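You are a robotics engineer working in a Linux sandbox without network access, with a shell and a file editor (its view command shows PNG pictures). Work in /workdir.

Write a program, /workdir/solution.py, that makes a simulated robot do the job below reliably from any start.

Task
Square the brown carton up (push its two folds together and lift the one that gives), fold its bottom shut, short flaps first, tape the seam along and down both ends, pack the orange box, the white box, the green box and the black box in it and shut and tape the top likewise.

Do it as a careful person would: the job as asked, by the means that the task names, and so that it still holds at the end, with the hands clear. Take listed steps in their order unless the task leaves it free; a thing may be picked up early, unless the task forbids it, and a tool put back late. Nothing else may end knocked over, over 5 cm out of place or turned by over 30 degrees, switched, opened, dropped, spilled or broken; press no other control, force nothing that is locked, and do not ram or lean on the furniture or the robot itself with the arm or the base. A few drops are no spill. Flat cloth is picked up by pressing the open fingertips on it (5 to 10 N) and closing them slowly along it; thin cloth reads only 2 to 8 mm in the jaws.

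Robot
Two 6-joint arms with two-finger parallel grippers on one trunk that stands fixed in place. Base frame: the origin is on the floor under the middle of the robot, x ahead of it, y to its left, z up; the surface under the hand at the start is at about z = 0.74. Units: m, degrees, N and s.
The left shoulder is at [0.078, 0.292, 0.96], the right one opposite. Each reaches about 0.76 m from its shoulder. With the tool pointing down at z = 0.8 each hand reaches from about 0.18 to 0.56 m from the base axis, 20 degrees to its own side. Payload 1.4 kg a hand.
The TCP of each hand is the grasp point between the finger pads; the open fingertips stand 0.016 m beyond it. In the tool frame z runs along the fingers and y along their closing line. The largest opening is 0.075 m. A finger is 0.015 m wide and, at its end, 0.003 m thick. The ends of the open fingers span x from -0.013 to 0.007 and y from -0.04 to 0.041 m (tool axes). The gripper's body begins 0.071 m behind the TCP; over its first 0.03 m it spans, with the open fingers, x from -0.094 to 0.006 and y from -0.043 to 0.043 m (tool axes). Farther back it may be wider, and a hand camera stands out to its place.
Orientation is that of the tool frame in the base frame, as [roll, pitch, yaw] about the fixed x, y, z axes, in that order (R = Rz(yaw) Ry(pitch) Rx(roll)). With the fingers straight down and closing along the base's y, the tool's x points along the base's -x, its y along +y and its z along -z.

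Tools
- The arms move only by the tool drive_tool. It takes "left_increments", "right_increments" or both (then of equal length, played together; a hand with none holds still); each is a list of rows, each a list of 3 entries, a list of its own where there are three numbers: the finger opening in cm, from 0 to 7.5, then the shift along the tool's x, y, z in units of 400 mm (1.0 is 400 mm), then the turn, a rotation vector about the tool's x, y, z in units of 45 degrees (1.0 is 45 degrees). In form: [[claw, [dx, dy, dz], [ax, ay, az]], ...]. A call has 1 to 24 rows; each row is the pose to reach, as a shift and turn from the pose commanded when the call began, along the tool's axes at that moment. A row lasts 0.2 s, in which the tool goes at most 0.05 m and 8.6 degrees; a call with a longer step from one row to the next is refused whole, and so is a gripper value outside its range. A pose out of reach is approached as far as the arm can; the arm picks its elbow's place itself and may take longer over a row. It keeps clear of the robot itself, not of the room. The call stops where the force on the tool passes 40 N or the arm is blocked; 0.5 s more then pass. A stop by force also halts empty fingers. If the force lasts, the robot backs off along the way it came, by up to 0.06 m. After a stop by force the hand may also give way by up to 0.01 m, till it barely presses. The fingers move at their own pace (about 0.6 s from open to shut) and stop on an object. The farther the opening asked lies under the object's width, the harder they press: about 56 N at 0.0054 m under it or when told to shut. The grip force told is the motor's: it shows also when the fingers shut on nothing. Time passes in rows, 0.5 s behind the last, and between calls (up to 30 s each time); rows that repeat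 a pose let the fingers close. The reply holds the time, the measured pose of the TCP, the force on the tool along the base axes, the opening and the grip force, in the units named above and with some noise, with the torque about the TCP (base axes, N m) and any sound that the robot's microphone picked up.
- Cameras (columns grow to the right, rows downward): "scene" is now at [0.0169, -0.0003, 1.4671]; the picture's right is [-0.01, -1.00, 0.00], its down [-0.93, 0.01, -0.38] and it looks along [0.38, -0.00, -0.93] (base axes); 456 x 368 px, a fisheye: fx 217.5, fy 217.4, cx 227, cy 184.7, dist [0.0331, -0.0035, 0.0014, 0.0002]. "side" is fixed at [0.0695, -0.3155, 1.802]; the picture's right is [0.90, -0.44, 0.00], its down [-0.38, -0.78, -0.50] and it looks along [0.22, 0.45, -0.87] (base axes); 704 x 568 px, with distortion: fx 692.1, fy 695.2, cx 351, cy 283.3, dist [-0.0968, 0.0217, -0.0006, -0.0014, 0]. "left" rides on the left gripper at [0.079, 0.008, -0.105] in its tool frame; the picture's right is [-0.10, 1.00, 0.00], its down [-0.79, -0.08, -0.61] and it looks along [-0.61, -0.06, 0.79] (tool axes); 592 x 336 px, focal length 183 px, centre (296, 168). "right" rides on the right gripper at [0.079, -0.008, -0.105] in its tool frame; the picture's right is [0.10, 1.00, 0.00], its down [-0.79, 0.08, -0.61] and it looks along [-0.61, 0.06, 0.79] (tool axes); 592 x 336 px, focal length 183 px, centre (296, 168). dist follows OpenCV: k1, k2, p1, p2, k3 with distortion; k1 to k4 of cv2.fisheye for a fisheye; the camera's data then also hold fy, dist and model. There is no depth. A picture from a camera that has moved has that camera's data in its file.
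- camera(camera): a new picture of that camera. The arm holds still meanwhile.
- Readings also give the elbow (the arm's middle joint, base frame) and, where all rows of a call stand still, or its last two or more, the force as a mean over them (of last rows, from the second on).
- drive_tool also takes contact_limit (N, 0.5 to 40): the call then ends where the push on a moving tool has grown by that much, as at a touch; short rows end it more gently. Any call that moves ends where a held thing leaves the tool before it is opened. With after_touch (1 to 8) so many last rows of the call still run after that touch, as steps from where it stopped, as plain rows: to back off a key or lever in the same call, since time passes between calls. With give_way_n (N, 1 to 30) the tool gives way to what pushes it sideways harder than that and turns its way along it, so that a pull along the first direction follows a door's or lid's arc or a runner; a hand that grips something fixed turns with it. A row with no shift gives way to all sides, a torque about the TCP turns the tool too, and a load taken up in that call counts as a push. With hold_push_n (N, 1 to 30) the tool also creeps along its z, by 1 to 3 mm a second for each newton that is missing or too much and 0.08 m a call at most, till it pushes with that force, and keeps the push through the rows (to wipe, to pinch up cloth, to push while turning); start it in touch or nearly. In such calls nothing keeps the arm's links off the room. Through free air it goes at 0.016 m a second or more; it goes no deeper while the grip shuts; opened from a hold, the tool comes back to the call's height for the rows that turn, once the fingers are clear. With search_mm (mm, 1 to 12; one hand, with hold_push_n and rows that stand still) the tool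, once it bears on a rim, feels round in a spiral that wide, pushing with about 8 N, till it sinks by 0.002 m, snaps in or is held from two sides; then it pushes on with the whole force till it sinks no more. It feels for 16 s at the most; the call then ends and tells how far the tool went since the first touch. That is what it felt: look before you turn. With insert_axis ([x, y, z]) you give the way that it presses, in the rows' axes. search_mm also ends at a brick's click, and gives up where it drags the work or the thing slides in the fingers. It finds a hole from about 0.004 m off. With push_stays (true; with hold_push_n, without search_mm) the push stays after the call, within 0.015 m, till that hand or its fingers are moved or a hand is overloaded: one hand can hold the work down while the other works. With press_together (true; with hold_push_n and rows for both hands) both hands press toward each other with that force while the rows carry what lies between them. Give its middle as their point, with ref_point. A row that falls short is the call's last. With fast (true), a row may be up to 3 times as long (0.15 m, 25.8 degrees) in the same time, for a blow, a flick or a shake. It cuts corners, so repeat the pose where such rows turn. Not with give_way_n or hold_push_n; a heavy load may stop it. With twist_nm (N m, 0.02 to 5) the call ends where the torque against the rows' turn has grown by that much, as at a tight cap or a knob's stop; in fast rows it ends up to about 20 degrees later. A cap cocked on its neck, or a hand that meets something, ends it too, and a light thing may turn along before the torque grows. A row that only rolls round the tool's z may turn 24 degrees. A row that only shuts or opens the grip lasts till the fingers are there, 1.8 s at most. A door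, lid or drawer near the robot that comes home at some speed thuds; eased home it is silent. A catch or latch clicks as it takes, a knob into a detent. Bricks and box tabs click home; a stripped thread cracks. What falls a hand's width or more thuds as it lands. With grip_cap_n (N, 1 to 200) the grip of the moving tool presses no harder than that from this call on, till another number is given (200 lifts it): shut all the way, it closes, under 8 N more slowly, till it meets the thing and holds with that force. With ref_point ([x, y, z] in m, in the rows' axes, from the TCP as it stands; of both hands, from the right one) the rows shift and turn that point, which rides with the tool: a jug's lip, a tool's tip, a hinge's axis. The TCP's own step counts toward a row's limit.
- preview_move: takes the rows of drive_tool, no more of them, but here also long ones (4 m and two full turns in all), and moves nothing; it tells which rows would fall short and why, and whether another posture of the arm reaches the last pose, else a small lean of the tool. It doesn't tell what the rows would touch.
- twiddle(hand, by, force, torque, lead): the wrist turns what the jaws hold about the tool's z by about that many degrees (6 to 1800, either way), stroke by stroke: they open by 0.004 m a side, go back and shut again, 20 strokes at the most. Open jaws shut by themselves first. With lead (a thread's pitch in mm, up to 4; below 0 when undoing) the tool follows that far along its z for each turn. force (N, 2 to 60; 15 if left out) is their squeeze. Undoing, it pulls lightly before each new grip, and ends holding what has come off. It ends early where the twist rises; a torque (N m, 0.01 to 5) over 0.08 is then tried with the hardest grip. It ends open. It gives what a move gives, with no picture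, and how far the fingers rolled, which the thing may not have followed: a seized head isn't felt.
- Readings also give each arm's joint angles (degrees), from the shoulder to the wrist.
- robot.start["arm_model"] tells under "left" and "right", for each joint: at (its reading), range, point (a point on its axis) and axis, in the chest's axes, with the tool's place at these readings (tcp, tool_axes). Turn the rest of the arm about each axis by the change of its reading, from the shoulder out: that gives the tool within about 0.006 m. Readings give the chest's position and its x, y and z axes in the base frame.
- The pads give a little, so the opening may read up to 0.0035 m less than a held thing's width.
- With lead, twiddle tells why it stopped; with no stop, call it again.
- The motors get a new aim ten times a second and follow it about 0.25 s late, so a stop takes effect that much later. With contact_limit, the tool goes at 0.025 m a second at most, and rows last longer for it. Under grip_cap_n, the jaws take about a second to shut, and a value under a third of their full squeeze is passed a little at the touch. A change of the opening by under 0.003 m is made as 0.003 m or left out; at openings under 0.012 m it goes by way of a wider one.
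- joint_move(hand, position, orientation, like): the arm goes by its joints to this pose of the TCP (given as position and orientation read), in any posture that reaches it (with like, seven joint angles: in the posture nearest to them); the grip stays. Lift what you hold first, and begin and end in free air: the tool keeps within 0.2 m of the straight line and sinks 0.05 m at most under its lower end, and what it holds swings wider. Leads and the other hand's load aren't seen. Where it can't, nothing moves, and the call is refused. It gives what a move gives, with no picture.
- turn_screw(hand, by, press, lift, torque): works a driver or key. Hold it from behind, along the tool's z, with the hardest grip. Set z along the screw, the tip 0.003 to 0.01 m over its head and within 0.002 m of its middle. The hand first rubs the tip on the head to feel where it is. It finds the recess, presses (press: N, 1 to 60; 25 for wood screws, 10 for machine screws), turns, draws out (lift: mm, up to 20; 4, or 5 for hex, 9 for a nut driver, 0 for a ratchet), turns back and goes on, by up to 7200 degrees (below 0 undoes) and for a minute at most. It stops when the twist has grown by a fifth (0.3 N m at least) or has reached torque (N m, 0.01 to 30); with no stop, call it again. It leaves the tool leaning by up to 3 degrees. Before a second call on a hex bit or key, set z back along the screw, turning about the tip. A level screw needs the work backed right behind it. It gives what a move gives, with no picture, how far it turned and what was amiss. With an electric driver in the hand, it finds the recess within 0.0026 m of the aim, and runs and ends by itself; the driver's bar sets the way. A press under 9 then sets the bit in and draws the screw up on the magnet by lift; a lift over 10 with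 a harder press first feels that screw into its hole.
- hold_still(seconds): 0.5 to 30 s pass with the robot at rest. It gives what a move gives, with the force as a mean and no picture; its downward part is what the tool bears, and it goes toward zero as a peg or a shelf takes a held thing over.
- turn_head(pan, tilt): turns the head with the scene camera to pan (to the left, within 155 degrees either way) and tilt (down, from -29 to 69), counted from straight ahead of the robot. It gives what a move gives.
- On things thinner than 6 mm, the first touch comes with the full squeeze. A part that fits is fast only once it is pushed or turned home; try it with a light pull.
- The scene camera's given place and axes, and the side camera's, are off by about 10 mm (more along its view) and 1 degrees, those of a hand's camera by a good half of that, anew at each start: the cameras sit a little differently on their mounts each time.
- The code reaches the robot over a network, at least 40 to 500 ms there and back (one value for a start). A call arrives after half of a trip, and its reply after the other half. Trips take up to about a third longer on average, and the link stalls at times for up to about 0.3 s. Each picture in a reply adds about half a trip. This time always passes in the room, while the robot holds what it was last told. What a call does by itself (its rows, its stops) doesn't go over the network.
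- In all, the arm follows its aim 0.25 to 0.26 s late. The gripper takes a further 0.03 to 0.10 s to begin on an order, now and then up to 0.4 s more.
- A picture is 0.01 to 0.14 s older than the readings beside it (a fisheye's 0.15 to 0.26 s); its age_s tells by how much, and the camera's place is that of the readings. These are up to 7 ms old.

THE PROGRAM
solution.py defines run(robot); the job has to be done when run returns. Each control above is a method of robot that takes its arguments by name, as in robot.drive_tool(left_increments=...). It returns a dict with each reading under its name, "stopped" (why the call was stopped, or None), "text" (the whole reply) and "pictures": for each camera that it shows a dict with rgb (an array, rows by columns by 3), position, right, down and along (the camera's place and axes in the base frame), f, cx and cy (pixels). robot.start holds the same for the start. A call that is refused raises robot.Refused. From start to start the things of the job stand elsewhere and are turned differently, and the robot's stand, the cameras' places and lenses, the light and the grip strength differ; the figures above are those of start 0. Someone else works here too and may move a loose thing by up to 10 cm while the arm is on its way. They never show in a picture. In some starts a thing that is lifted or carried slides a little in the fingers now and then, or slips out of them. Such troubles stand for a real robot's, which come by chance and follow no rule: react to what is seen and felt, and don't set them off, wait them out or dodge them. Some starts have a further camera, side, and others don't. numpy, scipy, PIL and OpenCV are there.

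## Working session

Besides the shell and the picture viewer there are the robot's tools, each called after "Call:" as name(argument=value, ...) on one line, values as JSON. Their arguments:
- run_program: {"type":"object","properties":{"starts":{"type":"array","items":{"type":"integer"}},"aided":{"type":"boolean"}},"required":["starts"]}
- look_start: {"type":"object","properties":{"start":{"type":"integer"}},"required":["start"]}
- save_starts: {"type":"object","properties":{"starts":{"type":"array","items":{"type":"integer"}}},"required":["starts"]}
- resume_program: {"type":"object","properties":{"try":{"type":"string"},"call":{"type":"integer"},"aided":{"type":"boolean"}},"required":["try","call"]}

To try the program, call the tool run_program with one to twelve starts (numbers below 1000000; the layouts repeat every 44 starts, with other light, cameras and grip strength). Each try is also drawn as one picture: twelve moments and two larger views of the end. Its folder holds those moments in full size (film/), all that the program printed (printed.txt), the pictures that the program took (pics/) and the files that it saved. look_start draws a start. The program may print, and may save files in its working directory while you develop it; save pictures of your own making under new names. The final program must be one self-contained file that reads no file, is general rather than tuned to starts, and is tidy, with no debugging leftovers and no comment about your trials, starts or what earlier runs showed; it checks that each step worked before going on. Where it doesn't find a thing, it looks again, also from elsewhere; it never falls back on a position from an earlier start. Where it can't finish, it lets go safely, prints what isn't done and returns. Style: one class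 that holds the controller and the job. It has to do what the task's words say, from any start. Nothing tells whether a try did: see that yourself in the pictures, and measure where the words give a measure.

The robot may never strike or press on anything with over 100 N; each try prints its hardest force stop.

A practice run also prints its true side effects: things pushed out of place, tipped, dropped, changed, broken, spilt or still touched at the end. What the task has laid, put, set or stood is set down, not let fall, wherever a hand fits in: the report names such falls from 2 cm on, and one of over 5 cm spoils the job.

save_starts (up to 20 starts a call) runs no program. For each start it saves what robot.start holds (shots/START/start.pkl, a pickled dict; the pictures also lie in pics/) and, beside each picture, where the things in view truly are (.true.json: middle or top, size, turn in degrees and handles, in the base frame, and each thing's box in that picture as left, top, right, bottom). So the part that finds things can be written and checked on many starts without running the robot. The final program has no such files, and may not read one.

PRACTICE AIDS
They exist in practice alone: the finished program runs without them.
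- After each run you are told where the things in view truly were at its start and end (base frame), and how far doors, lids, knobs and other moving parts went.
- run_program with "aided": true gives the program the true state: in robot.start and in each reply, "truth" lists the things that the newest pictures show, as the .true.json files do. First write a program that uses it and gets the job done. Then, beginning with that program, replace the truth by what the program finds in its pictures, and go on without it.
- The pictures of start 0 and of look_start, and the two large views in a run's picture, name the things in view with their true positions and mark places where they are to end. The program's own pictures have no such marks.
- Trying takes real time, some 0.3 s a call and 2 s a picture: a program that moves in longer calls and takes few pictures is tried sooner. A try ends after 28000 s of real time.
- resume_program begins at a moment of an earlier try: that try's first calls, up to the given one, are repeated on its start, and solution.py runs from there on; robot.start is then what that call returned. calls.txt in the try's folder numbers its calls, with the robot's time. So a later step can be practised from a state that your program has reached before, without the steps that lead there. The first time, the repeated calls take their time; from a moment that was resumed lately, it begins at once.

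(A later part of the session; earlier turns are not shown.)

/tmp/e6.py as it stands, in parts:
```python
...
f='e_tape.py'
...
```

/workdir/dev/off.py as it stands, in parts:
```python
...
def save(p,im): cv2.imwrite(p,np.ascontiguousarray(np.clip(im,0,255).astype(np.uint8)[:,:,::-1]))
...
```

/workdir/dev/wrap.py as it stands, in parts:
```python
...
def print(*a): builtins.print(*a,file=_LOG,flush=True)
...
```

```bash
cd /workdir; cat src/f_boxes.py
```

```text
    # ---- The boxes. A box's place is its (x, y, yaw, underside). ----

    def find_row(self, view):
        """Places for the boxes side by side, on a bare stretch of the bench to the right of the mat."""
        places = level_grid(0.36, -0.48, TABLE, 80, 0.005)
        bare = is_colour(cv2.blur(sample(view['rgb'], project(view, places)), (3, 3)), 'grey')
        free = (cv2.blur(bare.astype(np.float32), (79, 25)) > 0.99) & (np.abs(places[..., 0] - 0.36) < 0.07)
        if not free.any():
            raise Failure('there is no room for the boxes')
        x, y, _ = min(places[free], key=lambda place: 3 * abs(place[0] - 0.41) + abs(place[1] + 0.42))
        return [vec(x, y + 0.115 - 0.08 * i, 0, TABLE) for i in range(len(BOXES))]

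    def find_box(self, colour, view, guess, reach, turn=90):
        """A box's place in a picture, within some reach of a guess, or None."""
        beyond_gun = (0.5, self.gun_home[1] + 0.6, 0, TABLE), np.ones(3)
        view = dict(view, barred=[self.placard, self.gap, beyond_gun, ((*self.gun_place, TABLE), GUN - 0.08)])
        sizes = [BOX] + [BOX_ON_SIDE] * (colour in self.dropped)
        found, score = max((fit_box(view, colour, guess, reach, turn, size) for size in sizes), key=lambda fit: fit[1])
        if score < (0.62 if colour == 'white' else 0.48):
            return None
        on_flat = self.flat is not None and covers(bounds(self.solids), found)
        return vec(*found[:2], guess[2] + wrap(found[2] - guess[2], 180), TABLE + on_flat * FLAT[2])

    def find_boxes(self, colours):
        """Finds boxes, by preference near where they were last."""
        def find(colour, view):
            last = self.boxes.get(colour)
            searches = [(vec(0.48, -0.03, 0, TABLE), 0.32)] if last is None else [(last, 0.14), (last, 0.22)]
            found = (self.find_box(colour, view, *where) for where in searches)
            return next((place for place in found if place is not None), None)
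        view = self.look('scene')
        for colour in colours:
            place = find(colour, view)
            self.boxes[colour] = self.seek(colour + ' box', functools.partial(find, colour)) if place is None else place

    def take_stock(self):
        """Finds the things on the bench, and chooses where the boxes are to wait and where the carton is to stand."""
        view = self.look('scene')
        self.placard, self.gap = find_placard(view), find_gap(view)
        tote, score = locate(view, functools.partial(box_solids, size=TOTE), 'blue', (0.5, -0.32, 0), 0.15, 10)
        self.find_flat()
        self.find_gun()
        self.gun_home = self.gun_place
        self.find_boxes(BOXES)
        self.tote = tote if score > 0.4 else FAR_AWAY[0][:3]
        self.fixtures = [self.placard, CHEST_PLATE, *rims(*self.tote, TOTE)]
        self.row = self.find_row(view)
        y = np.clip(-0.04, self.gun_home[1] - 0.47, max(self.gun_home[1] - 0.36, -0.1))
        self.spot = vec(0.382, y, np.interp(y, (-0.1, -0.04), (18, 25)))

    def obstacles(self, without):
        things = [(place, BOX) for colour, place in self.boxes.items() if colour != without]
        return things + self.fixtures + [((*self.gun_place, TABLE), GUN), bounds(self.solids)]

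    def strain(self, hand, poses, opening, obstacles):
        """A cost for poses that lie near the end of the arm's range or near obstacles; infinite if they can't be had."""
        q = np.array([self.joints_for(hand, pose)[0] for pose in [(poses[0][0] + 0.052 * Z, poses[0][1]), *poses]])
        margin, bend = min((q - RANGES[:, 0]).min(), (RANGES[:, 1] - q).min()), q[:, 2].min() - self.LEAST_BEND
        if margin < 0.5 or bend < 0 or (gap := min(clearance(pose, opening, obstacles) for pose in poses)) < 0.001:
            return np.inf
        return max(1 - margin / 8, 0) * 3 + max(1 - bend / 12, 0) ** 2 * 25 + max(0.008 - gap, 0) * 400

    def at_box(self, box, tilt, lean=0, back=0, height=0.014):
        """The pose of a hand that holds a box across, with its fingertips some way back from the box's middle."""
        frame = rot(Z, box[2])
        return tip_at(vec(*box[:2], box[3] + height) - back * frame[:, 0], frame @ rot(Y, -tilt) @ rot(X, lean) @ DOWN)

    def at_leaning_box(self, box, size, lean, *hold):
        """The same for a box that leans to its right (or left, if negative) on a lower edge."""
        (position, axes), frame = self.at_box(box, *hold), rot(Z, box[2])
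        edge, turn = vec(*box[:2], box[3]) - np.sign(lean) * size[1] / 2 * frame[:, 1], rot(frame[:, 0], lean)
        return edge + turn @ (position - edge), turn @ axes

    def plan_grasps(self, colour, hands):
        """Yields (cost, action) for the ways of picking a box up and moving it."""
        obstacles, tilts = self.obstacles(colour), range(-16 if self.boxes[colour][0] < 0.5 else 0, 53, 4)
        for hand, end, lean, tilt, back in itertools.product(hands, (0, 180), (0, -8, 8, -16, 16), tilts,
                                                             (0, 0.012, 0.024, 0.034)):
            box = self.boxes[colour] + (0, 0, end, 0)
            hold = tilt, lean, back - 0.0002 * abs(tilt), 0.014 + 0.001 * max(tilt - 44, 0)
            cost = abs(tilt) / 50 + abs(lean) / 5 + 60 * back + (hand == LEFT)
            yield (cost + self.strain(hand, [self.at_box(box, *hold)], 0.066, obstacles),
                   functools.partial(self.move_box, colour, hand, box, *hold))

    def plan_turns(self, colour, hands):
        """Yields (cost, action) for the ways of drawing a box's near end round till it points at a hand."""
        (x, y, yaw, base), obstacles = self.boxes[colour], self.obstacles(colour)
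        for hand, lap, tilt, rolled, play in itertools.product(hands, (0, -180, 180), range(10, 62, 4), (0, 1), (1, 0.3)):
            way = vec(x, y) - arm_base(hand)[:2]
            askew = wrap(yaw - bearing(way), 180) + lap
            if 12 < abs(askew) < 115 and np.linalg.norm(way) + 0.021 * np.cos(np.radians(askew)) < 0.716:
                frame, side = rot(Z, bearing(way) + askew), np.sign(askew)
                pivot = vec(x, y, base + BOX[2] - 0.01) + 0.021 * frame[:, 0]
                axes = facing(hand, 0, tilt, bearing(way), 90 * rolled * side * SIDE[hand])
                overhang, poses = 0.01 * np.tan(np.radians(tilt + 14 * rolled)), []
                for turn, gap in [(0, 0.006)] + [(turn, 0) for turn in np.linspace(0, askew - 5 * side, 8)]:
                    out = BOX[1] / 2 + 0.006 + play * (gap + overhang * abs(np.sin(np.radians(askew - turn))))
                    poses.append((*tip_on(pivot + rot(Z, -turn) @ frame @ (-0.047, -side * out, 0), axes), 0))
                cost = tilt / 30 + abs(askew) / 60 + 20 * np.linalg.norm(way) + 5 - 8 * play
                yield cost + self.strain(hand, poses, 0, obstacles), functools.partial(self.nudge_box, hand, poses)

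    def plan_sweeps(self, colour, hands):
        """Yields (cost, action) for the ways of sweeping a box with the edge of the fingers toward the other arm."""
        (x, y, yaw, base), obstacles = self.boxes[colour], self.obstacles(colour)
        for hand, sweep, tilt, beyond in itertools.product(hands, (10, 6), range(52, 68, 2),
                                                           np.arange(0.02, -0.012, -0.006)):
            pivot, side = arm_base(hand) * (1, 1, 0), SIDE[hand]
            way = vec(x, y, 0) - pivot
            end = pivot + rot(Z, -side * sweep) @ way
            gain = np.linalg.norm(way) - np.linalg.norm((end - arm_base(OTHER[hand]))[:2])
            if gain > 0.025 and not any(covers(obstacle, np.linspace(pivot + way, end, 4)[1:], 0.045).any()
                                        for obstacle in obstacles):
                out, poses = np.abs(rot(Z, yaw - bearing(way))[1]) @ BOX / 2 + 0.008, []
                for turn, gap in [(0, 0.012), *((turn, 0) for turn in np.linspace(0, sweep, 4)), (sweep, 0.012)]:
                    heading = bearing(way) - side * turn
                    point = pivot + rot(Z, heading) @ (np.linalg.norm(way) + beyond, side * (out + gap), base + 0.018)
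                    poses.append((*tip_at(point, facing(hand, 0, tilt, heading - 5 * side, 90)), 0))
                yield (25 - sweep / 3 - 300 * beyond + self.strain(hand, poses, 0, obstacles),
                       functools.partial(self.nudge_box, hand, poses))

    def above(self, hand, pose):
        """A pose high over another, from which the hand can swing clear of what lies on the bench."""
        return self.reaching(hand, lambda axes: (pose[0] + 0.12 * Z - 0.06 * pose[1][:, 2] * (1, 1, 0), axes), pose[1])

    def descend(self, hand, pose, gap):
        """Comes down from above to a pose, with a stop a gap short of it to get the position right."""
        self.move(**{hand: (pose[0] + (gap + 0.025) * Z, pose[1])})
        self.settle(**{hand: (pose[0] + gap * Z, pose[1])}, tolerance=0.002, tries=2)
        self.move(**{hand: pose}, step=0.007, hold=1)

    def withdraw(self, hand):
        self.move(**{hand: [self.shifted(hand, 0.05 * Z), self.above(hand, self.aim[hand])]}, step=0.03)

    def nudge_box(self, hand, poses):
        self.swing(**{hand: (*self.above(hand, poses[0]), 0)})
        self.descend(hand, poses[0], 0.018)
        self.move(**{hand: poses}, step=0.005, hold=1)
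        self.withdraw(hand)

    def holds_box(self, hand, *sizes):
        return any(abs(self.opening(hand) - size[1] + 0.001) < 0.005 for size in sizes or (BOX, BOX_ON_SIDE))

    def pick_box(self, colour, hand, box, *hold):
        """Picks a box up, after a last look at it from close by; tells if the hand holds it."""
        self.swing(**{hand: (*self.above(hand, self.at_box(box, *hold)), 6.6)}, hold=2)
        seen = self.find_box(colour, self.look(hand), box, 0.03, 20)
        if seen is None or np.linalg.norm(seen[:2] - box[:2]) > 0.015 + 0.01 * (colour in self.dropped):
            return False
        position, axes = self.at_box(seen, *hold)
        self.descend(hand, self.reaching(hand, functools.partial(tip_at, position + axes @ TIP), axes, 3, 4), 0.027)
        if self.tip(hand)[2] < box[3] + hold[3] + 0.009:
            with contextlib.suppress(Stopped):
                self.grip(hand, 0)
            if self.holds_box(hand):
                self.move(**{hand: self.shifted(hand, 0.07 * Z - 0.06 * (seen[0] - 0.4) * X)}, step=0.025)
                return True
            self.grip(hand, OPEN)
        self.withdraw(hand)
        return False

    def set_box_down(self, colour, hand, places, tilt, back, height):
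        """Carries the held box, low and on the near side of the bench, to the best of some places and sets it down.

        One that was picked up on its side is set down leaning so far that it tips onto its face.
        """
        def pose_for(place, lean):
            across = np.sign(lean) * rot(Z, place[2])[:2, 1]
            box = place + (*(BOX[1] + BOX[2]) / 2 * across, 0, -0.001)
            return self.at_leaning_box(box, BOX_ON_SIDE, lean, tilt, 0, back, height)

        def merit(choice):
            pose = pose_for(*choice)
            return min(self.margin(hand, pose) / 20, clearance(pose, 0.062, self.obstacles(colour)) / 0.01)
        place, lean = max(itertools.product(places, [0] if self.holds_box(hand, BOX) else [-46, 46]), key=merit)
        position, axes = pose_for(place, lean)
        if self.flat is not None and self.tip(hand)[0] > 0.5:
            near = vec(position[0], np.clip(position[1], -0.14, 0.14), position[2] + 0.075)
            self.swing(**{hand: self.reaching(hand, lambda axes: (near, axes), axes)})
        self.move(**{hand: (position + 0.075 * Z, axes)})
        self.release_box(hand, (position, axes))
        self.boxes[colour] = place.copy() if lean else place
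        if not lean:
            self.dropped.discard(colour)

    def release_box(self, hand, pose):
        self.descend(hand, (pose[0] + 0.009 * Z, pose[1]), 0.003)
        self.lower(hand, 0.012, 5)
        flat = self.holds_box(hand, BOX)
        self.grip(hand, 6.2 if flat else 4.6, 3)
        if not flat:
            self.move(**{hand: self.shifted(hand, -0.05 * pose[1][:, 2])}, step=0.01)
        self.withdraw(hand)

    def note_drop(self, colour, hand):
        self.boxes[colour] = vec(*self.tip(hand)[:2], 0, TABLE)
        self.dropped.add(colour)

    def move_box(self, colour, hand, box, tilt, lean, *hold):
        """Takes a box to the row, or to the top of the flat carton if it needs a better grasp."""
        if hand == RIGHT and tilt < 38 or self.flat is None:
            places = [slot for slot in self.row if all(np.linalg.norm(slot[:2] - other[:2]) > 0.06
                                                       for name, other in self.boxes.items() if name != colour)]
        else:
            frame, room = rot(Z, self.flat[2])[:2, :2], FLAT[:2] / 2 - 0.055
            relay = self.flat[:2] + frame @ np.clip(((0.38, -0.02) - self.flat[:2]) @ frame, -room, room)
            places = [vec(*relay, yaw, TABLE + FLAT[2]) for yaw in range(-40, 31, 10)]
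        try:
            if self.pick_box(colour, hand, box, tilt, lean, *hold):
                self.set_box_down(colour, hand, places or self.row, tilt, *hold)
        except Stopped:
            if self.holds_box(hand):
                self.lower(hand, 0.2, 6, 0.005)
            self.note_drop(colour, hand)
            self.grip(hand, OPEN)
            self.back_off(hand)

    def line_boxes_up(self, colours=BOXES, hands=HANDS):
        """Clears boxes off the mat into a row on the right, within reach for packing."""
        def first(planner, colours, *hands):
            return cheapest(plan for colour in colours for plan in planner(colour, *hands))
        for _ in range(6 * len(colours)):
            waiting = [colour for colour in colours if not any(self.boxes[colour] is slot for slot in self.row)]
            if not waiting:
                return
            self.find_boxes(waiting)
            relayed = [colour for colour in waiting if self.boxes[colour][3] > TABLE or self.boxes[colour][1] < -0.25]
            plans = [first(self.plan_grasps, relayed, [RIGHT]) or first(self.plan_grasps, waiting, hands)]
            if not plans[0] or plans[0][0] > 10:
                plans += [first(self.plan_turns, waiting, hands), first(self.plan_sweeps, waiting, hands)]
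            if not any(plans):
                raise Failure(f'the {waiting[0]} box is out of reach')
            cheapest(filter(None, plans))[1]()
            self.park(*HANDS)
        raise Failure('the boxes could not be lined up')

    # ---- Packing ----

    # Where the boxes go in the carton: along it, the height under them, and how far they lean as they are let go.
    BERTHS = ((-0.061, 0.009, 18), (0.008, 0.007, 0), (-0.063, 0.044, 19), (-0.003, 0.039, 0))
    PACKING_HOLD = (10, 0, 0.015, 0.019)

    def at_berth(self, carton, along, base, lean):
        """The right hand's pose for a box that lies across the carton, leaning on its far edge."""
        x, y, _ = placed(vec(along, -0.012, 0), *carton)
        return self.at_leaning_box(vec(x, y, bearing(carton[1][:, 1]), TABLE + base), BOX, lean, *self.PACKING_HOLD)

    def over_flaps(self, position, axes):
        return self.reaching(RIGHT, lambda axes: (vec(*position[:2], TABLE + 0.24), axes), axes, 3)

    def stow_box(self, carton, berth):
        """Lowers the held box between the open flaps and lets it go where it touches down."""
        frame, (position, axes) = carton[1], self.at_berth(carton, *berth)
        inward = 0.001 * berth[2] * frame[:, 0]
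        over = self.over_flaps(position + inward, axes)
        beside = placed(vec(-0.08, -0.185, 0), *carton)
        self.move(right=self.reaching(RIGHT, lambda axes: (vec(*beside[:2], TABLE + 0.115), axes), axes), hold=1)
        self.move(right=[self.over_flaps(beside, axes), over], hold=2)
        self.confirm_carton()
        self.move(right=(position + inward + 0.055 * Z, axes), step=0.02)
        self.settle(right=(position + inward / 3 + 0.04 * Z, axes), tolerance=0.002, tries=2)
        self.move(right=(position + 0.014 * Z, axes), step=0.01)
        self.lower(RIGHT, 0.021, 5)
        if not self.holds_box(RIGHT, BOX) or self.pose(RIGHT)[0][2] > position[2] + 0.014:
            raise Failure('a box did not go into its place')
        self.grip(RIGHT, 5.5, 3)
        self.move(right=[self.shifted(RIGHT, -0.04 * axes[:, 2]), (over[0] - 0.05 * Z, over[1])], step=0.015, hold=1)
        self.confirm_carton()

    def push_home(self, carton, base):
        """Pushes the box that lies at some height in the near half of the carton up to the near wall."""
        def finger(along, rise=0):
            point = carton[0] * (1, 1, 0) + carton[1] @ (along, -0.018, TABLE + max(base + BOX[2] / 2, 0.033) + rise)
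            return (*tip_at(point, self.at_berth(carton, 0, 0, 15)[1]), 0)
        over, home = (*self.over_flaps(*finger(0.03)[:2]), 0), BOX[1] - LENGTH / 2 + 0.003
        self.swing(right=over)
        self.move(right=finger(0.005, 0.04), step=0.025)
        self.move(right=[finger(-0.005), finger(home)], step=0.008, hold=1)
        self.move(right=[finger(home + 0.015, 0.005), over], step=0.025)

    def lies_in_carton(self, colour):
        """Looks for a box; one that was let go over the carton and shows nowhere else is taken to be in it."""
        try:
            self.find_boxes([colour])
        except Failure:
            if not covers(bounds(self.solids), self.boxes[colour]):
                raise
        return covers(bounds(self.solids), self.boxes[colour])

    def lengthwise(self, colour):
        """A box's place, and the pose of the right hand that takes it there for packing."""
        box = vec(*self.boxes[colour][:2], wrap(self.boxes[colour][2], 180), TABLE)
        return box, self.at_box(box, *self.PACKING_HOLD)

    def bring_back(self, colour, carton):
        """Takes a box that has strayed back to the row, after getting the carton out of the way if need be."""
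        if not cheapest(self.plan_grasps(colour, [RIGHT])):
            self.slide_carton((*carton[0][:2], bearing(carton[1][:, 0])), self.spot + 0.05 * Y, WIDTH, 0.072)
            self.find_carton(upright, ALL_UP)
        self.line_boxes_up([colour], [RIGHT])
        self.find_boxes([colour])

    def load_box(self, colour, carton, berth):
        """Takes a box into the carton, or back to where it lay if it doesn't go in."""
        box, pose = self.lengthwise(colour)
        try:
            picked = self.pick_box(colour, RIGHT, box, *self.PACKING_HOLD)
            if picked:
                self.stow_box(carton, berth)
        except Failure:
            if self.holds_box(RIGHT):
                self.back_off(RIGHT)
                self.swing(right=self.above(RIGHT, pose))
                self.release_box(RIGHT, pose)
            self.note_drop(colour, RIGHT)
            raise
        if not picked:
            raise Failure(f'the {colour} box was missed')

    def pack_box(self, colour, berth):
        carton = self.place_carton(upright, ALL_UP)
        if colour in self.boxes and not self.lies_in_carton(colour):
            strain = self.strain(RIGHT, self.lengthwise(colour)[1:], 0.066, self.obstacles(colour))
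            if colour in self.dropped or strain > 2.5:
                self.bring_back(colour, carton)
                carton = self.place_carton(upright, ALL_UP)
            self.load_box(colour, carton, berth)
        self.boxes.pop(colour, None)
        if berth[2]:
            self.push_home(carton, berth[1])
        self.park(RIGHT)
```

```bash
cd /workdir; python3 - <<'E'
from PIL import Image
import glob
p='runs/108_start2010/pics/'
fs=sorted(glob.glob(p+'*.png'),key=lambda s:int(s.split('/')[-1].split('_')[0]))
print([f.split('/')[-1] for f in fs][-45:])
ims=[Image.open(p+n+'.png').convert('RGB') for n in ['692_scene','693_scene','695_right','713_right','765_scene','767_right']]
W=Image.new('RGB',(1800,1150))
W.paste(ims[0].resize((912,736)),(0,0));W.paste(ims[4].resize((912,736)),(900,0))
W.paste(ims[2],(0,760));W.paste(ims[3],(600,760));W.paste(ims[5],(1200,760))
W.save('/tmp/m2010.png')
E
cat src/g_job.py
```

```text
['478_scene.png', '480_left.png', '485_left.png', '489_left.png', '544_scene.png', '545_scene.png', '549_left.png', '550_right.png', '554_scene.png', '555_scene.png', '558_scene.png', '574_scene.png', '575_scene.png', '576_scene.png', '578_right.png', '586_scene.png', '600_scene.png', '607_scene.png', '608_scene.png', '610_right.png', '619_scene.png', '632_scene.png', '635_scene.png', '636_scene.png', '638_right.png', '646_scene.png', '660_scene.png', '667_scene.png', '668_scene.png', '670_right.png', '692_scene.png', '693_scene.png', '695_right.png', '710_scene.png', '711_scene.png', '713_right.png', '728_scene.png', '729_scene.png', '731_right.png', '746_scene.png', '747_scene.png', '749_right.png', '764_scene.png', '765_scene.png', '767_right.png']
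    # ---- The job ----

    def let_go(self):
        """Sets down what the hands hold and takes them clear."""
        gun_aloft = self.burden[LEFT] and self.holds_gun() and self.pose(LEFT)[0][2] > TABLE + 0.06
        if not gun_aloft:
            self.burden[LEFT] = None
            for hand in HANDS:
                if self.claw[hand] == 0 and self.opening(hand) > 0.002:
                    with contextlib.suppress(Stopped):
                        self.lower(hand, 0.25, 5, 0.005)
                    self.grip(hand, self.opening(hand) * 100 + 1.2)
        self.back_off(*HANDS)
        self.park(RIGHT)
        if gun_aloft:
            self.put_gun_down()
        self.park(LEFT)

    def attempt(self, step):
        """Carries out a step, again from its beginning if it fails; tells the last failure, or None."""
        mishaps = Failure, self.robot.Refused, ValueError, IndexError, cv2.error
        for _ in range(6):
            try:
                return step()
            except mishaps as error:
                failure = error
                with contextlib.suppress(*mishaps):
                    self.let_go()
        return failure

    def steps(self):
        return [('calibrating the arms', self.calibrate),
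                ('finding the things', self.take_stock),
                ('clearing the boxes off the mat', self.line_boxes_up),
                ('squaring the carton up', self.square_up),
                ('standing it on end', self.stand_up),
                ('folding the bottom shut', self.fold_bottom),
                ('taping the bottom', functools.partial(self.tape_seam, on_flaps)),
                ('turning the carton over', self.turn_over),
                *((f'packing the {colour} box', functools.partial(self.pack_box, colour, berth))
                  for colour, berth in zip(BOXES, self.BERTHS)),
                ('folding the top shut', self.fold_top),
                ('taping the top', functools.partial(self.tape_seam, upright)),
                ('putting the tape gun back', lambda: self.shift_gun(self.gun_home))]

    def run(self):
        steps = self.steps()
        for i, (_, step) in enumerate(steps):
            if failure := self.attempt(step):
                print(f'Stopped, as {failure}. Not done: ' + ', '.join(name for name, _ in steps[i:]) + '.')
                return
        print('The carton is packed, and shut and taped at both ends.')
```

View /tmp/m2010.png

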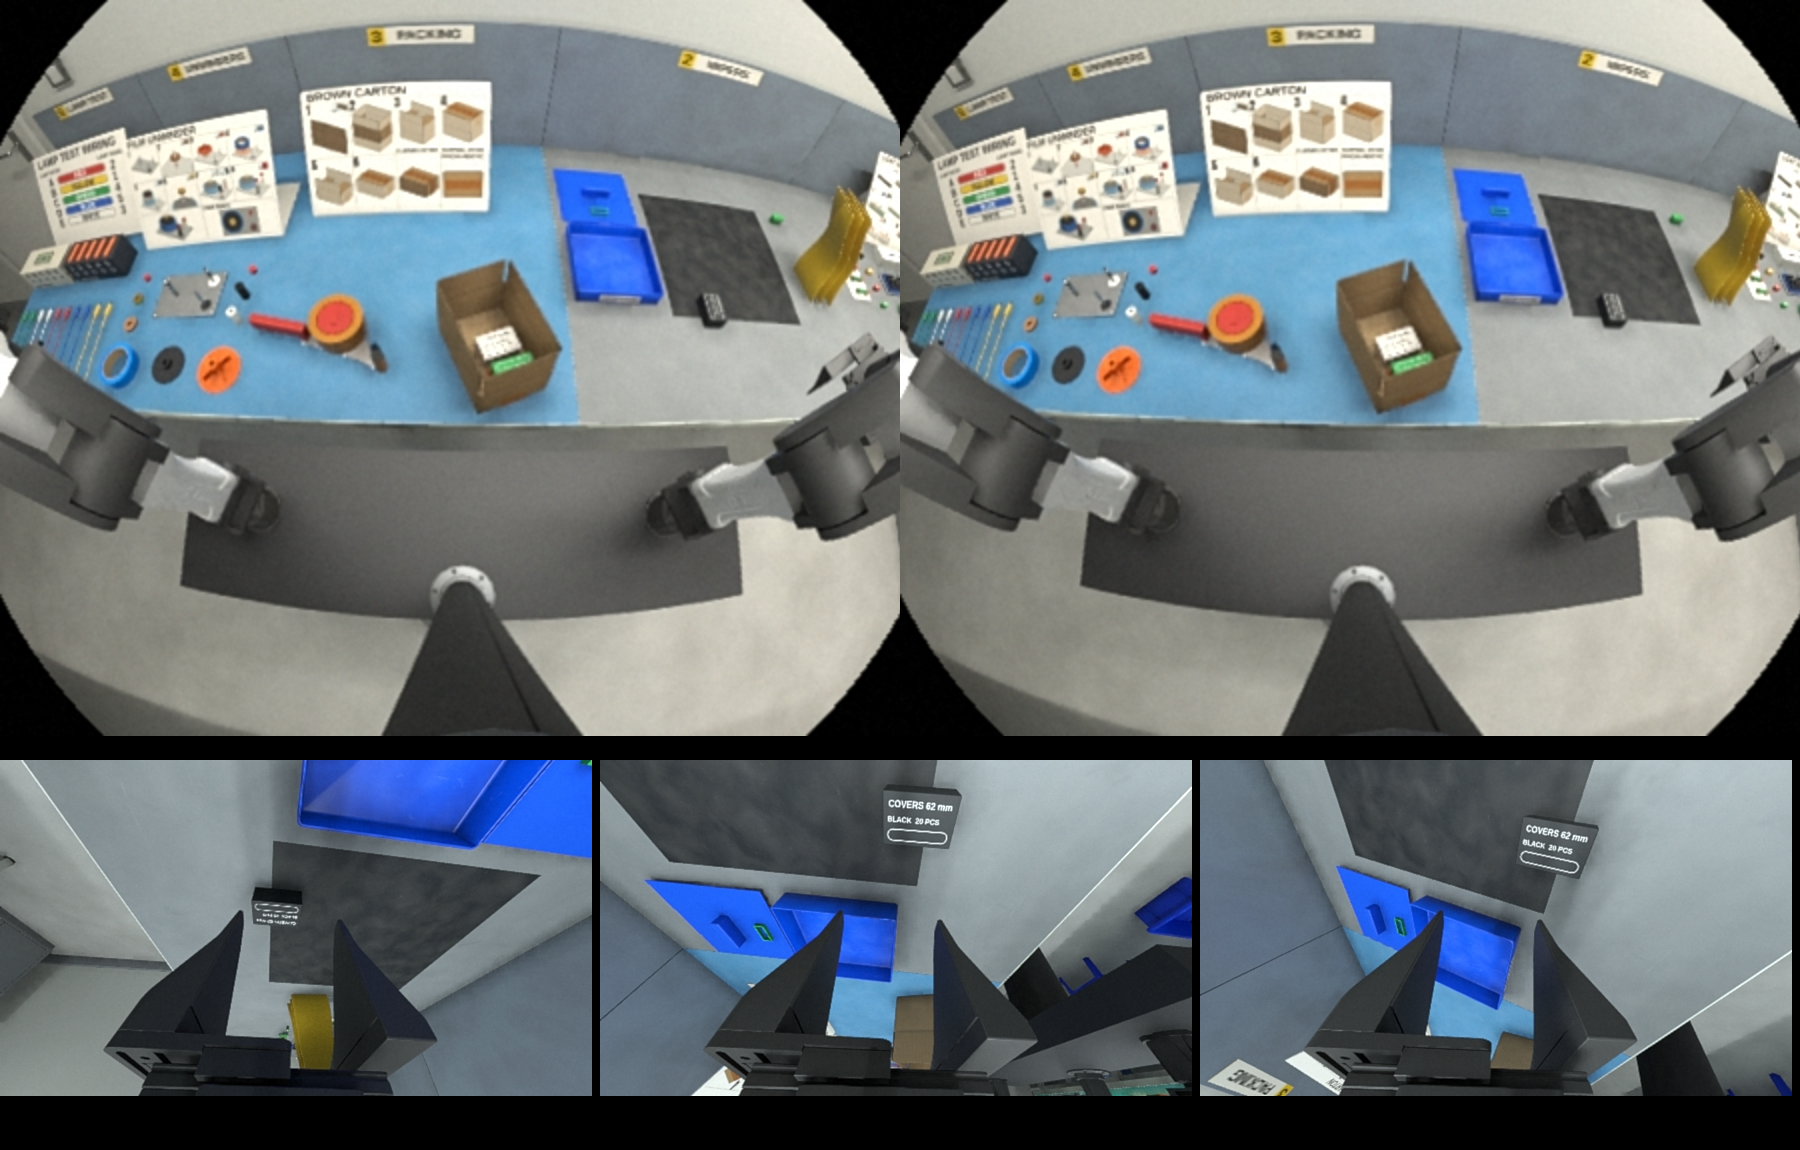

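```bash
cd /workdir; grep -n "def fit_box" -A48 src/a_geo.py; grep -n "def is_colour" -A28 src/a_geo.py; grep -n "def sample\|def project\|def level_grid\|^BOX\|^TABLE\|def box_solids\|def locate\|def covers" -A8 src/a_geo.py | head -130; cat runs/108_start2010/pics/692_scene.json; grep -n "def look" -A22 src/b_core.py
```

```text
498:def fit_box(view, colour, guess, reach, turn, size=BOX):
499-    """The (x, y, yaw) of a box within some reach and turn of a guess, and a score.
500-
501-    The print is filtered out first. The white box stands out by its top only. Several exposures are tried:
502-    black has to be parted from its shadow, orange pales in bright light, and white takes on the light's colour.
503-    """
504-    def around_guess(height, cell):
505-        return sample(plain, project(view, level_grid(*guess[:2], height, 10, cell))) + 1
506-    shape = functools.partial(box_solids, base=guess[3], size=size)
507-    plain = cv2.morphologyEx(view['rgb'], cv2.MORPH_CLOSE if colour == 'white' else cv2.MORPH_OPEN,
508-                             np.ones((7, 7) if view['camera'] in HANDS else (3, 3)))
509-    gains = {'black': (min(132 / np.percentile(around_guess(TABLE, 0.01)[..., 1], 70), 1.1), 1, 1.25, 1.5),
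510-             'orange': np.float32([(1, 1, 1), (1.08, 1, 1), (1.16, 1, 1)])}
511-    if view['camera'] in HANDS:
512-        gains['white'] = 1, 0.85, 1.2, 215 / np.median(around_guess(guess[3] + size[2], 0.0015), axis=(0, 1))
513-    else:
514-        view = without_stretches(dict(view, rgb=plain), colour, guess, reach)
515-    views = [dict(view, rgb=plain * gain) for gain in gains.get(colour, (1,))]
516-    cores = [slice(1)] * (colour == 'white') + [slice(2)] * (colour != 'white' or size is not BOX)
517-    rough, score, view, core = max(((*locate(view, shape, colour, guess, reach, turn, core), view, core)
518-                                    for view in views for core in cores), key=lambda found: found[1])
519-    return fit_outline(lambda x: (shape(*x)[core], [view]), rough, (0.01, 0.01, 20), colour, (3, 2, 2, 1.5))[0], score
520-
521-
522-def fit_carton(view, shape, guess, reach, turn):
523-    """The (x, y, yaw, skew) near a guess of the carton whose solids are shape(x, y, yaw, skew), and a score up to 1.
524-
525-    The camera may be off along its line of sight by the view's doubt.
526-    """
527-    def build(x):
528-        return shape(*x[:4]), [dict(view, position=view['position'] + x[4] * view['axes'][:, 2])]
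529-    rough, cover = search(view, shape, 'brown', guess, reach, guess[2] + np.arange(-turn, turn + 1, 3))
530-    x, [(points, matched)] = fit_outline(build, (*rough, 0, 0), (0.02, 0.02, 5, 4, view['doubt']), 'brown', (7, 5, 3, 2))
531-    return x[:4], matched / max(points, 20) * (cover > 0.5)
532-
533-
534-def tape_cover(view, carton, spots):
535-    """The share of some (x, z) in the seam's plane at which the carton is more orange than to either side."""
536-    points = np.array([[(x, y, z) for y in (-0.044, -0.01, 0.01, 0.044)] for x, z in spots])
537-    rgb = sample(cv2.blur(view['rgb'], (3, 3)), project(view, placed(points, *carton)))
538-    tint = np.log((rgb[..., 0] + 3) / (rgb[..., 2] + 3))
539-    return np.mean(tint[:, 1:3].min(1) > np.maximum(tint[:, ::3].max(1), 0.3) + 0.08)
540-
541-
314:def is_colour(rgb, colour):
315-    logs = np.log(rgb + (40.0 if colour == 'black' else 3.0))
316-    values = (logs[..., 0] - logs[..., 1], logs[..., 1] - logs[..., 2], rgb.max(-1))
317-    return np.all([(low <= value) & (value <= high) for value, (low, high) in zip(values, COLOURS[colour])], axis=0)
318-
319-
320-def white_balance(rgb, rough):
321-    """The gains that take out a picture's exposure and colour cast by the look of the bench mat, or else rough ones."""
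322-    mat = rgb[is_colour(rgb * rough, 'mat')]
323-    return MAT / np.median(mat, axis=0) if len(mat) > 1500 else rough
324-
325-
326-def balanced(rgb, gains):
327-    """A picture with gains applied; a channel that was at its limit is taken to be as bright as any other."""
328-    scaled = np.where(rgb > 251, (rgb * gains).max(-1, keepdims=True), rgb * gains)
329-    return np.where(rgb.min(-1, keepdims=True) > 236, 255, np.minimum(scaled, 255)).astype(np.float32)
330-
331-
332-def shadow(view, solids):
333-    """The mask of the pixels that solids cover."""
334-    mask = np.zeros(view['rgb'].shape[:2], np.uint8)
335-    for solid in solids:
336-        if ((solid - view['position']) @ view['axes'][:, 2]).max() > 0.01:
337-            hull = cv2.convexHull(np.rint(project(view, solid) * 16).astype(np.int32))
338-            cv2.fillConvexPoly(mask, hull, 255, shift=4)
339-    return mask
340-
341-
342-def unhidden(view, solids):
20:TABLE = 0.74
21-
22-# The arms: joint ranges, link lengths, and how far each joint yields (degrees per N m).
23-RANGES = np.array([[-148, 173], [-88, 118], [2, 175], [-88, 88], [2, 178], [-118, 118]], float)
24-SHOULDER, UPPER_ARM, WRIST = 0.02, 0.264, 0.0741
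25-FOREARM = np.array([-0.06, 0, 0.245])
26-TOOL = np.array([0.044, 0, 0.1663])
27-YIELD = np.array([0.17, 0.17, 0.17, 5.05, 5.05, 5.05])
28-FLEX = 0.00025
--
41:BOX, BOX_ON_SIDE = np.array([0.072, 0.048, 0.034]), np.array([0.072, 0.034, 0.048])
42:BOXES = ('orange', 'white', 'green', 'black')
43-TOTE = np.array([0.19, 0.19, 0.042])
44-
45-# The tape gun's frame has x from the handle to the nose and z up as it lies; it is drawn along toward -y.
46-ROLLER, ROLLER_RADIUS = np.array([0.1415, -0.0505, 0.003]), 0.012
47-SEAM = [(x, HINGES[0] + CARD / 2) for x in np.linspace(-0.085, 0.085, 18)]
48-ROLLER_WAY = (LENGTH / 2 + CARD + ROLLER_RADIUS, HINGES[0] + CARD / 2 + ROLLER_RADIUS)
49-GUN = np.array([0.307, 0.125, 0.058])
50-GUN_MIDDLE, GUN_WEIGHT = np.array([0.03, 0, 0]), 4.5
--
203:def covers(obstacle, points, margin=0):
204-    """Whether points lie over or under an obstacle, or within a margin of that."""
205-    (x, y, yaw, _), size = obstacle
206-    return np.all(np.abs((points[..., :2] - (x, y)) @ rot(Z, yaw)[:2, :2]) < size[:2] / 2 + margin, axis=-1)
207-
208-
209-def cheapest(plans):
210-    """The plan with the least cost, which is its first entry, or None if no cost is finite."""
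211-    return min((plan for plan in plans if np.isfinite(plan[0])), key=lambda plan: plan[0], default=None)
--
275:def box_solids(x, y, yaw, base=TABLE, size=BOX):
276-    """A box's top face and the whole box."""
277-    return [placed(block(size * (-0.5, -0.5, low), size * (0.5, 0.5, 1)), vec(x, y, base), rot(Z, yaw)) for low in (1, 0)]
278-
279-
280-def gun_solids(position, axes):
281-    """The red parts of the tape gun: its handle and the hub of its roll."""
282-    hub = np.array([vec(0.035, 0.008, 0.025) + rot(Z, angle) @ (0.0365 * X) for angle in range(0, 360, 24)])
283-    return [placed(solid, position, axes) for solid in (block((-0.152, -0.027, -0.015), (-0.024, -0.007, 0.014)), hub)]
--
297:def project(view, points):
298-    """Where points of the base frame lie in a picture."""
299-    local = (points - view['position']) @ view['axes']
300-    if view.get('model') == 'fisheye':
301-        radius = np.hypot(local[..., 0], local[..., 1]) + 1e-9
302-        angle = np.arctan2(radius, local[..., 2])
303-        scale = angle * np.polyval([*view['dist'][::-1], 1], angle ** 2) / radius
304-    else:
305-        scale = 1 / np.maximum(local[..., 2], 0.004)
--
309:def sample(image, pixels):
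310-    pixels = pixels.astype(np.float32)
311-    return cv2.remap(image, pixels[..., 0], pixels[..., 1], cv2.INTER_LINEAR)
312-
313-
314-def is_colour(rgb, colour):
315-    logs = np.log(rgb + (40.0 if colour == 'black' else 3.0))
316-    values = (logs[..., 0] - logs[..., 1], logs[..., 1] - logs[..., 2], rgb.max(-1))
317-    return np.all([(low <= value) & (value <= high) for value, (low, high) in zip(values, COLOURS[colour])], axis=0)
--
426:def level_grid(x, y, height, half, cell):
427-    steps = np.arange(-half, half + 1) * cell
428-    return np.dstack([*np.meshgrid(x + steps, y + steps, indexing='ij'), np.full((len(steps),) * 2, height)])
429-
430-
431-def find_placard(view):
432-    """The obstacle that begins at the foot of the wide white card of instructions, if one stands on the bench."""
433-    places = level_grid(0.75, 0.05, TABLE, 120, 0.003)
434-    white = is_colour(sample(view['rgb'], project(view, places)), 'white')
--
481:def locate(view, shape, colour, guess, reach, turn, core=slice(None)):
482-    """A coarse search within some reach and turn of a guess, and then a fine one."""
483-    guess = search(view, shape, colour, guess, reach, guess[2] + np.arange(-turn, turn + 1, 10), 0.004, core)[0]
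484-    return search(view, shape, colour, guess, 0.015, guess[2] + np.arange(-14, 15, 2), 0.0015, core)
485-
486-
487-def without_stretches(view, colour, guess, reach):
488-    """A picture in which the stretches of a colour that are too wide to be a box count as hidden."""
489-    pixels = project(view, level_grid(*guess[:2], TABLE, int(reach / 0.004) + 50, 0.004))
{"position": [0.0211, -0.0001, 1.4703], "right": [-0.0002, -1.0, 0.0], "down": [-0.9061, 0.0001, -0.423], "along": [0.423, -0.0001, -0.9061], "f": 217.5, "cx": 227.0, "cy": 184.7, "fy": 217.4, "dist": [0.0331, -0.0035, 0.0014, 0.0002], "model": "fisheye", "age_s": 0.213}257:    def look(self, camera):
258-        """A new picture, with its camera's true pose and the mask of what the robot doesn't hide."""
259-        view = dict(self.robot.camera(camera=camera)['pictures'][camera], camera=camera)
260-        axes = Rotation.from_matrix(np.c_[view['right'], view['down'], view['along']]).as_matrix()
261-        if camera not in self.gains:
262-            self.gains[camera] = white_balance(view['rgb'], white_balance(view['rgb'], np.ones(3)))
263-        view.update(rgb=balanced(view['rgb'], white_balance(view['rgb'], self.gains[camera])),
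264-                    reported=(np.array(view['position'], float), axes), barred=[self.placard],
265-                    joints=self.read_joints(camera) if camera in HANDS else None,
266-                    doubt=1e-4 if self.mount_errors[camera].any() else 0.02)
267-        view = self.corrected(view, self.arm_errors.get(camera), self.mount_errors[camera])
268-        view['clear'] = unhidden(view, self.robot_solids(camera))
269-        return view
270-
271-    def viewpoints(self):
272-        """Pictures of the bench from one place after another, for as long as more are asked for."""
273-        yield self.look('scene')
274-        for pan in (-20, 20):
275-            self.robot.turn_head(pan=pan, tilt=58)
276-            view = self.look('scene')
277-            self.robot.turn_head(pan=0, tilt=self.HEAD_TILT)
278-            yield view
279-        for hand, side in SIDE.items():
```

```bash
cd /workdir; python3 - <<'E'
from PIL import Image
import glob
p='runs/108_start2010/pics/'
fs=sorted(glob.glob(p+'*scene.png'),key=lambda s:int(s.split('/')[-1].split('_')[0]))
print([f.split('/')[-1][:3] for f in fs])
sel=fs[2:14]+fs[-28:-8]
W=Image.new('RGB',(8*220,4*200))
from PIL import ImageDraw
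for i,f in enumerate(sel):
    im=Image.open(f).convert('RGB').crop((290,95,400,195)).resize((220,200))
    ImageDraw.Draw(im).text((2,2),f.split('/')[-1][:3],fill=(255,0,0))
    W.paste(im,(i%8*220,i//8*200))
W.save('/tmp/m2010b.png')
E
ls dev | head -80
```

```text
['000', '003', '042', '043', '044', '045', '046', '047', '048', '072', '099', '122', '146', '168', '179', '198', '221', '244', '247', '261', '264', '288', '289', '292', '300', '301', '304', '312', '315', '324', '327', '347', '366', '367', '372', '375', '446', '447', '470', '471', '475', '478', '544', '545', '554', '555', '558', '574', '575', '576', '586', '600', '607', '608', '619', '632', '635', '636', '646', '660', '667', '668', '692', '693', '710', '711', '728', '729', '746', '747', '764', '765']
900_start26
base.py
bh.py
boxerr.py
brief.sh
cal.py
calibs.pkl
cam.py
col.py
col2.py
col3.py
dry.py
dry2.py
dry3.py
ed.py
fith.py
fith2.py
fitk.py
full.py
gaps.py
hang.py
hist.py
kin.py
lag.py
last.sh
lay.py
lib0.py
lib1.py
lib2.py
lib3.py
mbox.py
mk.sh
mk2.sh
mk3.sh
mock.py
mockfull.py
mont.py
moved.py
off.py
op2.py
opening.py
percept.py
percept2.py
percept3.py
src_optionB
tapes.py
tbox.py
tr.py
wrap.py
```

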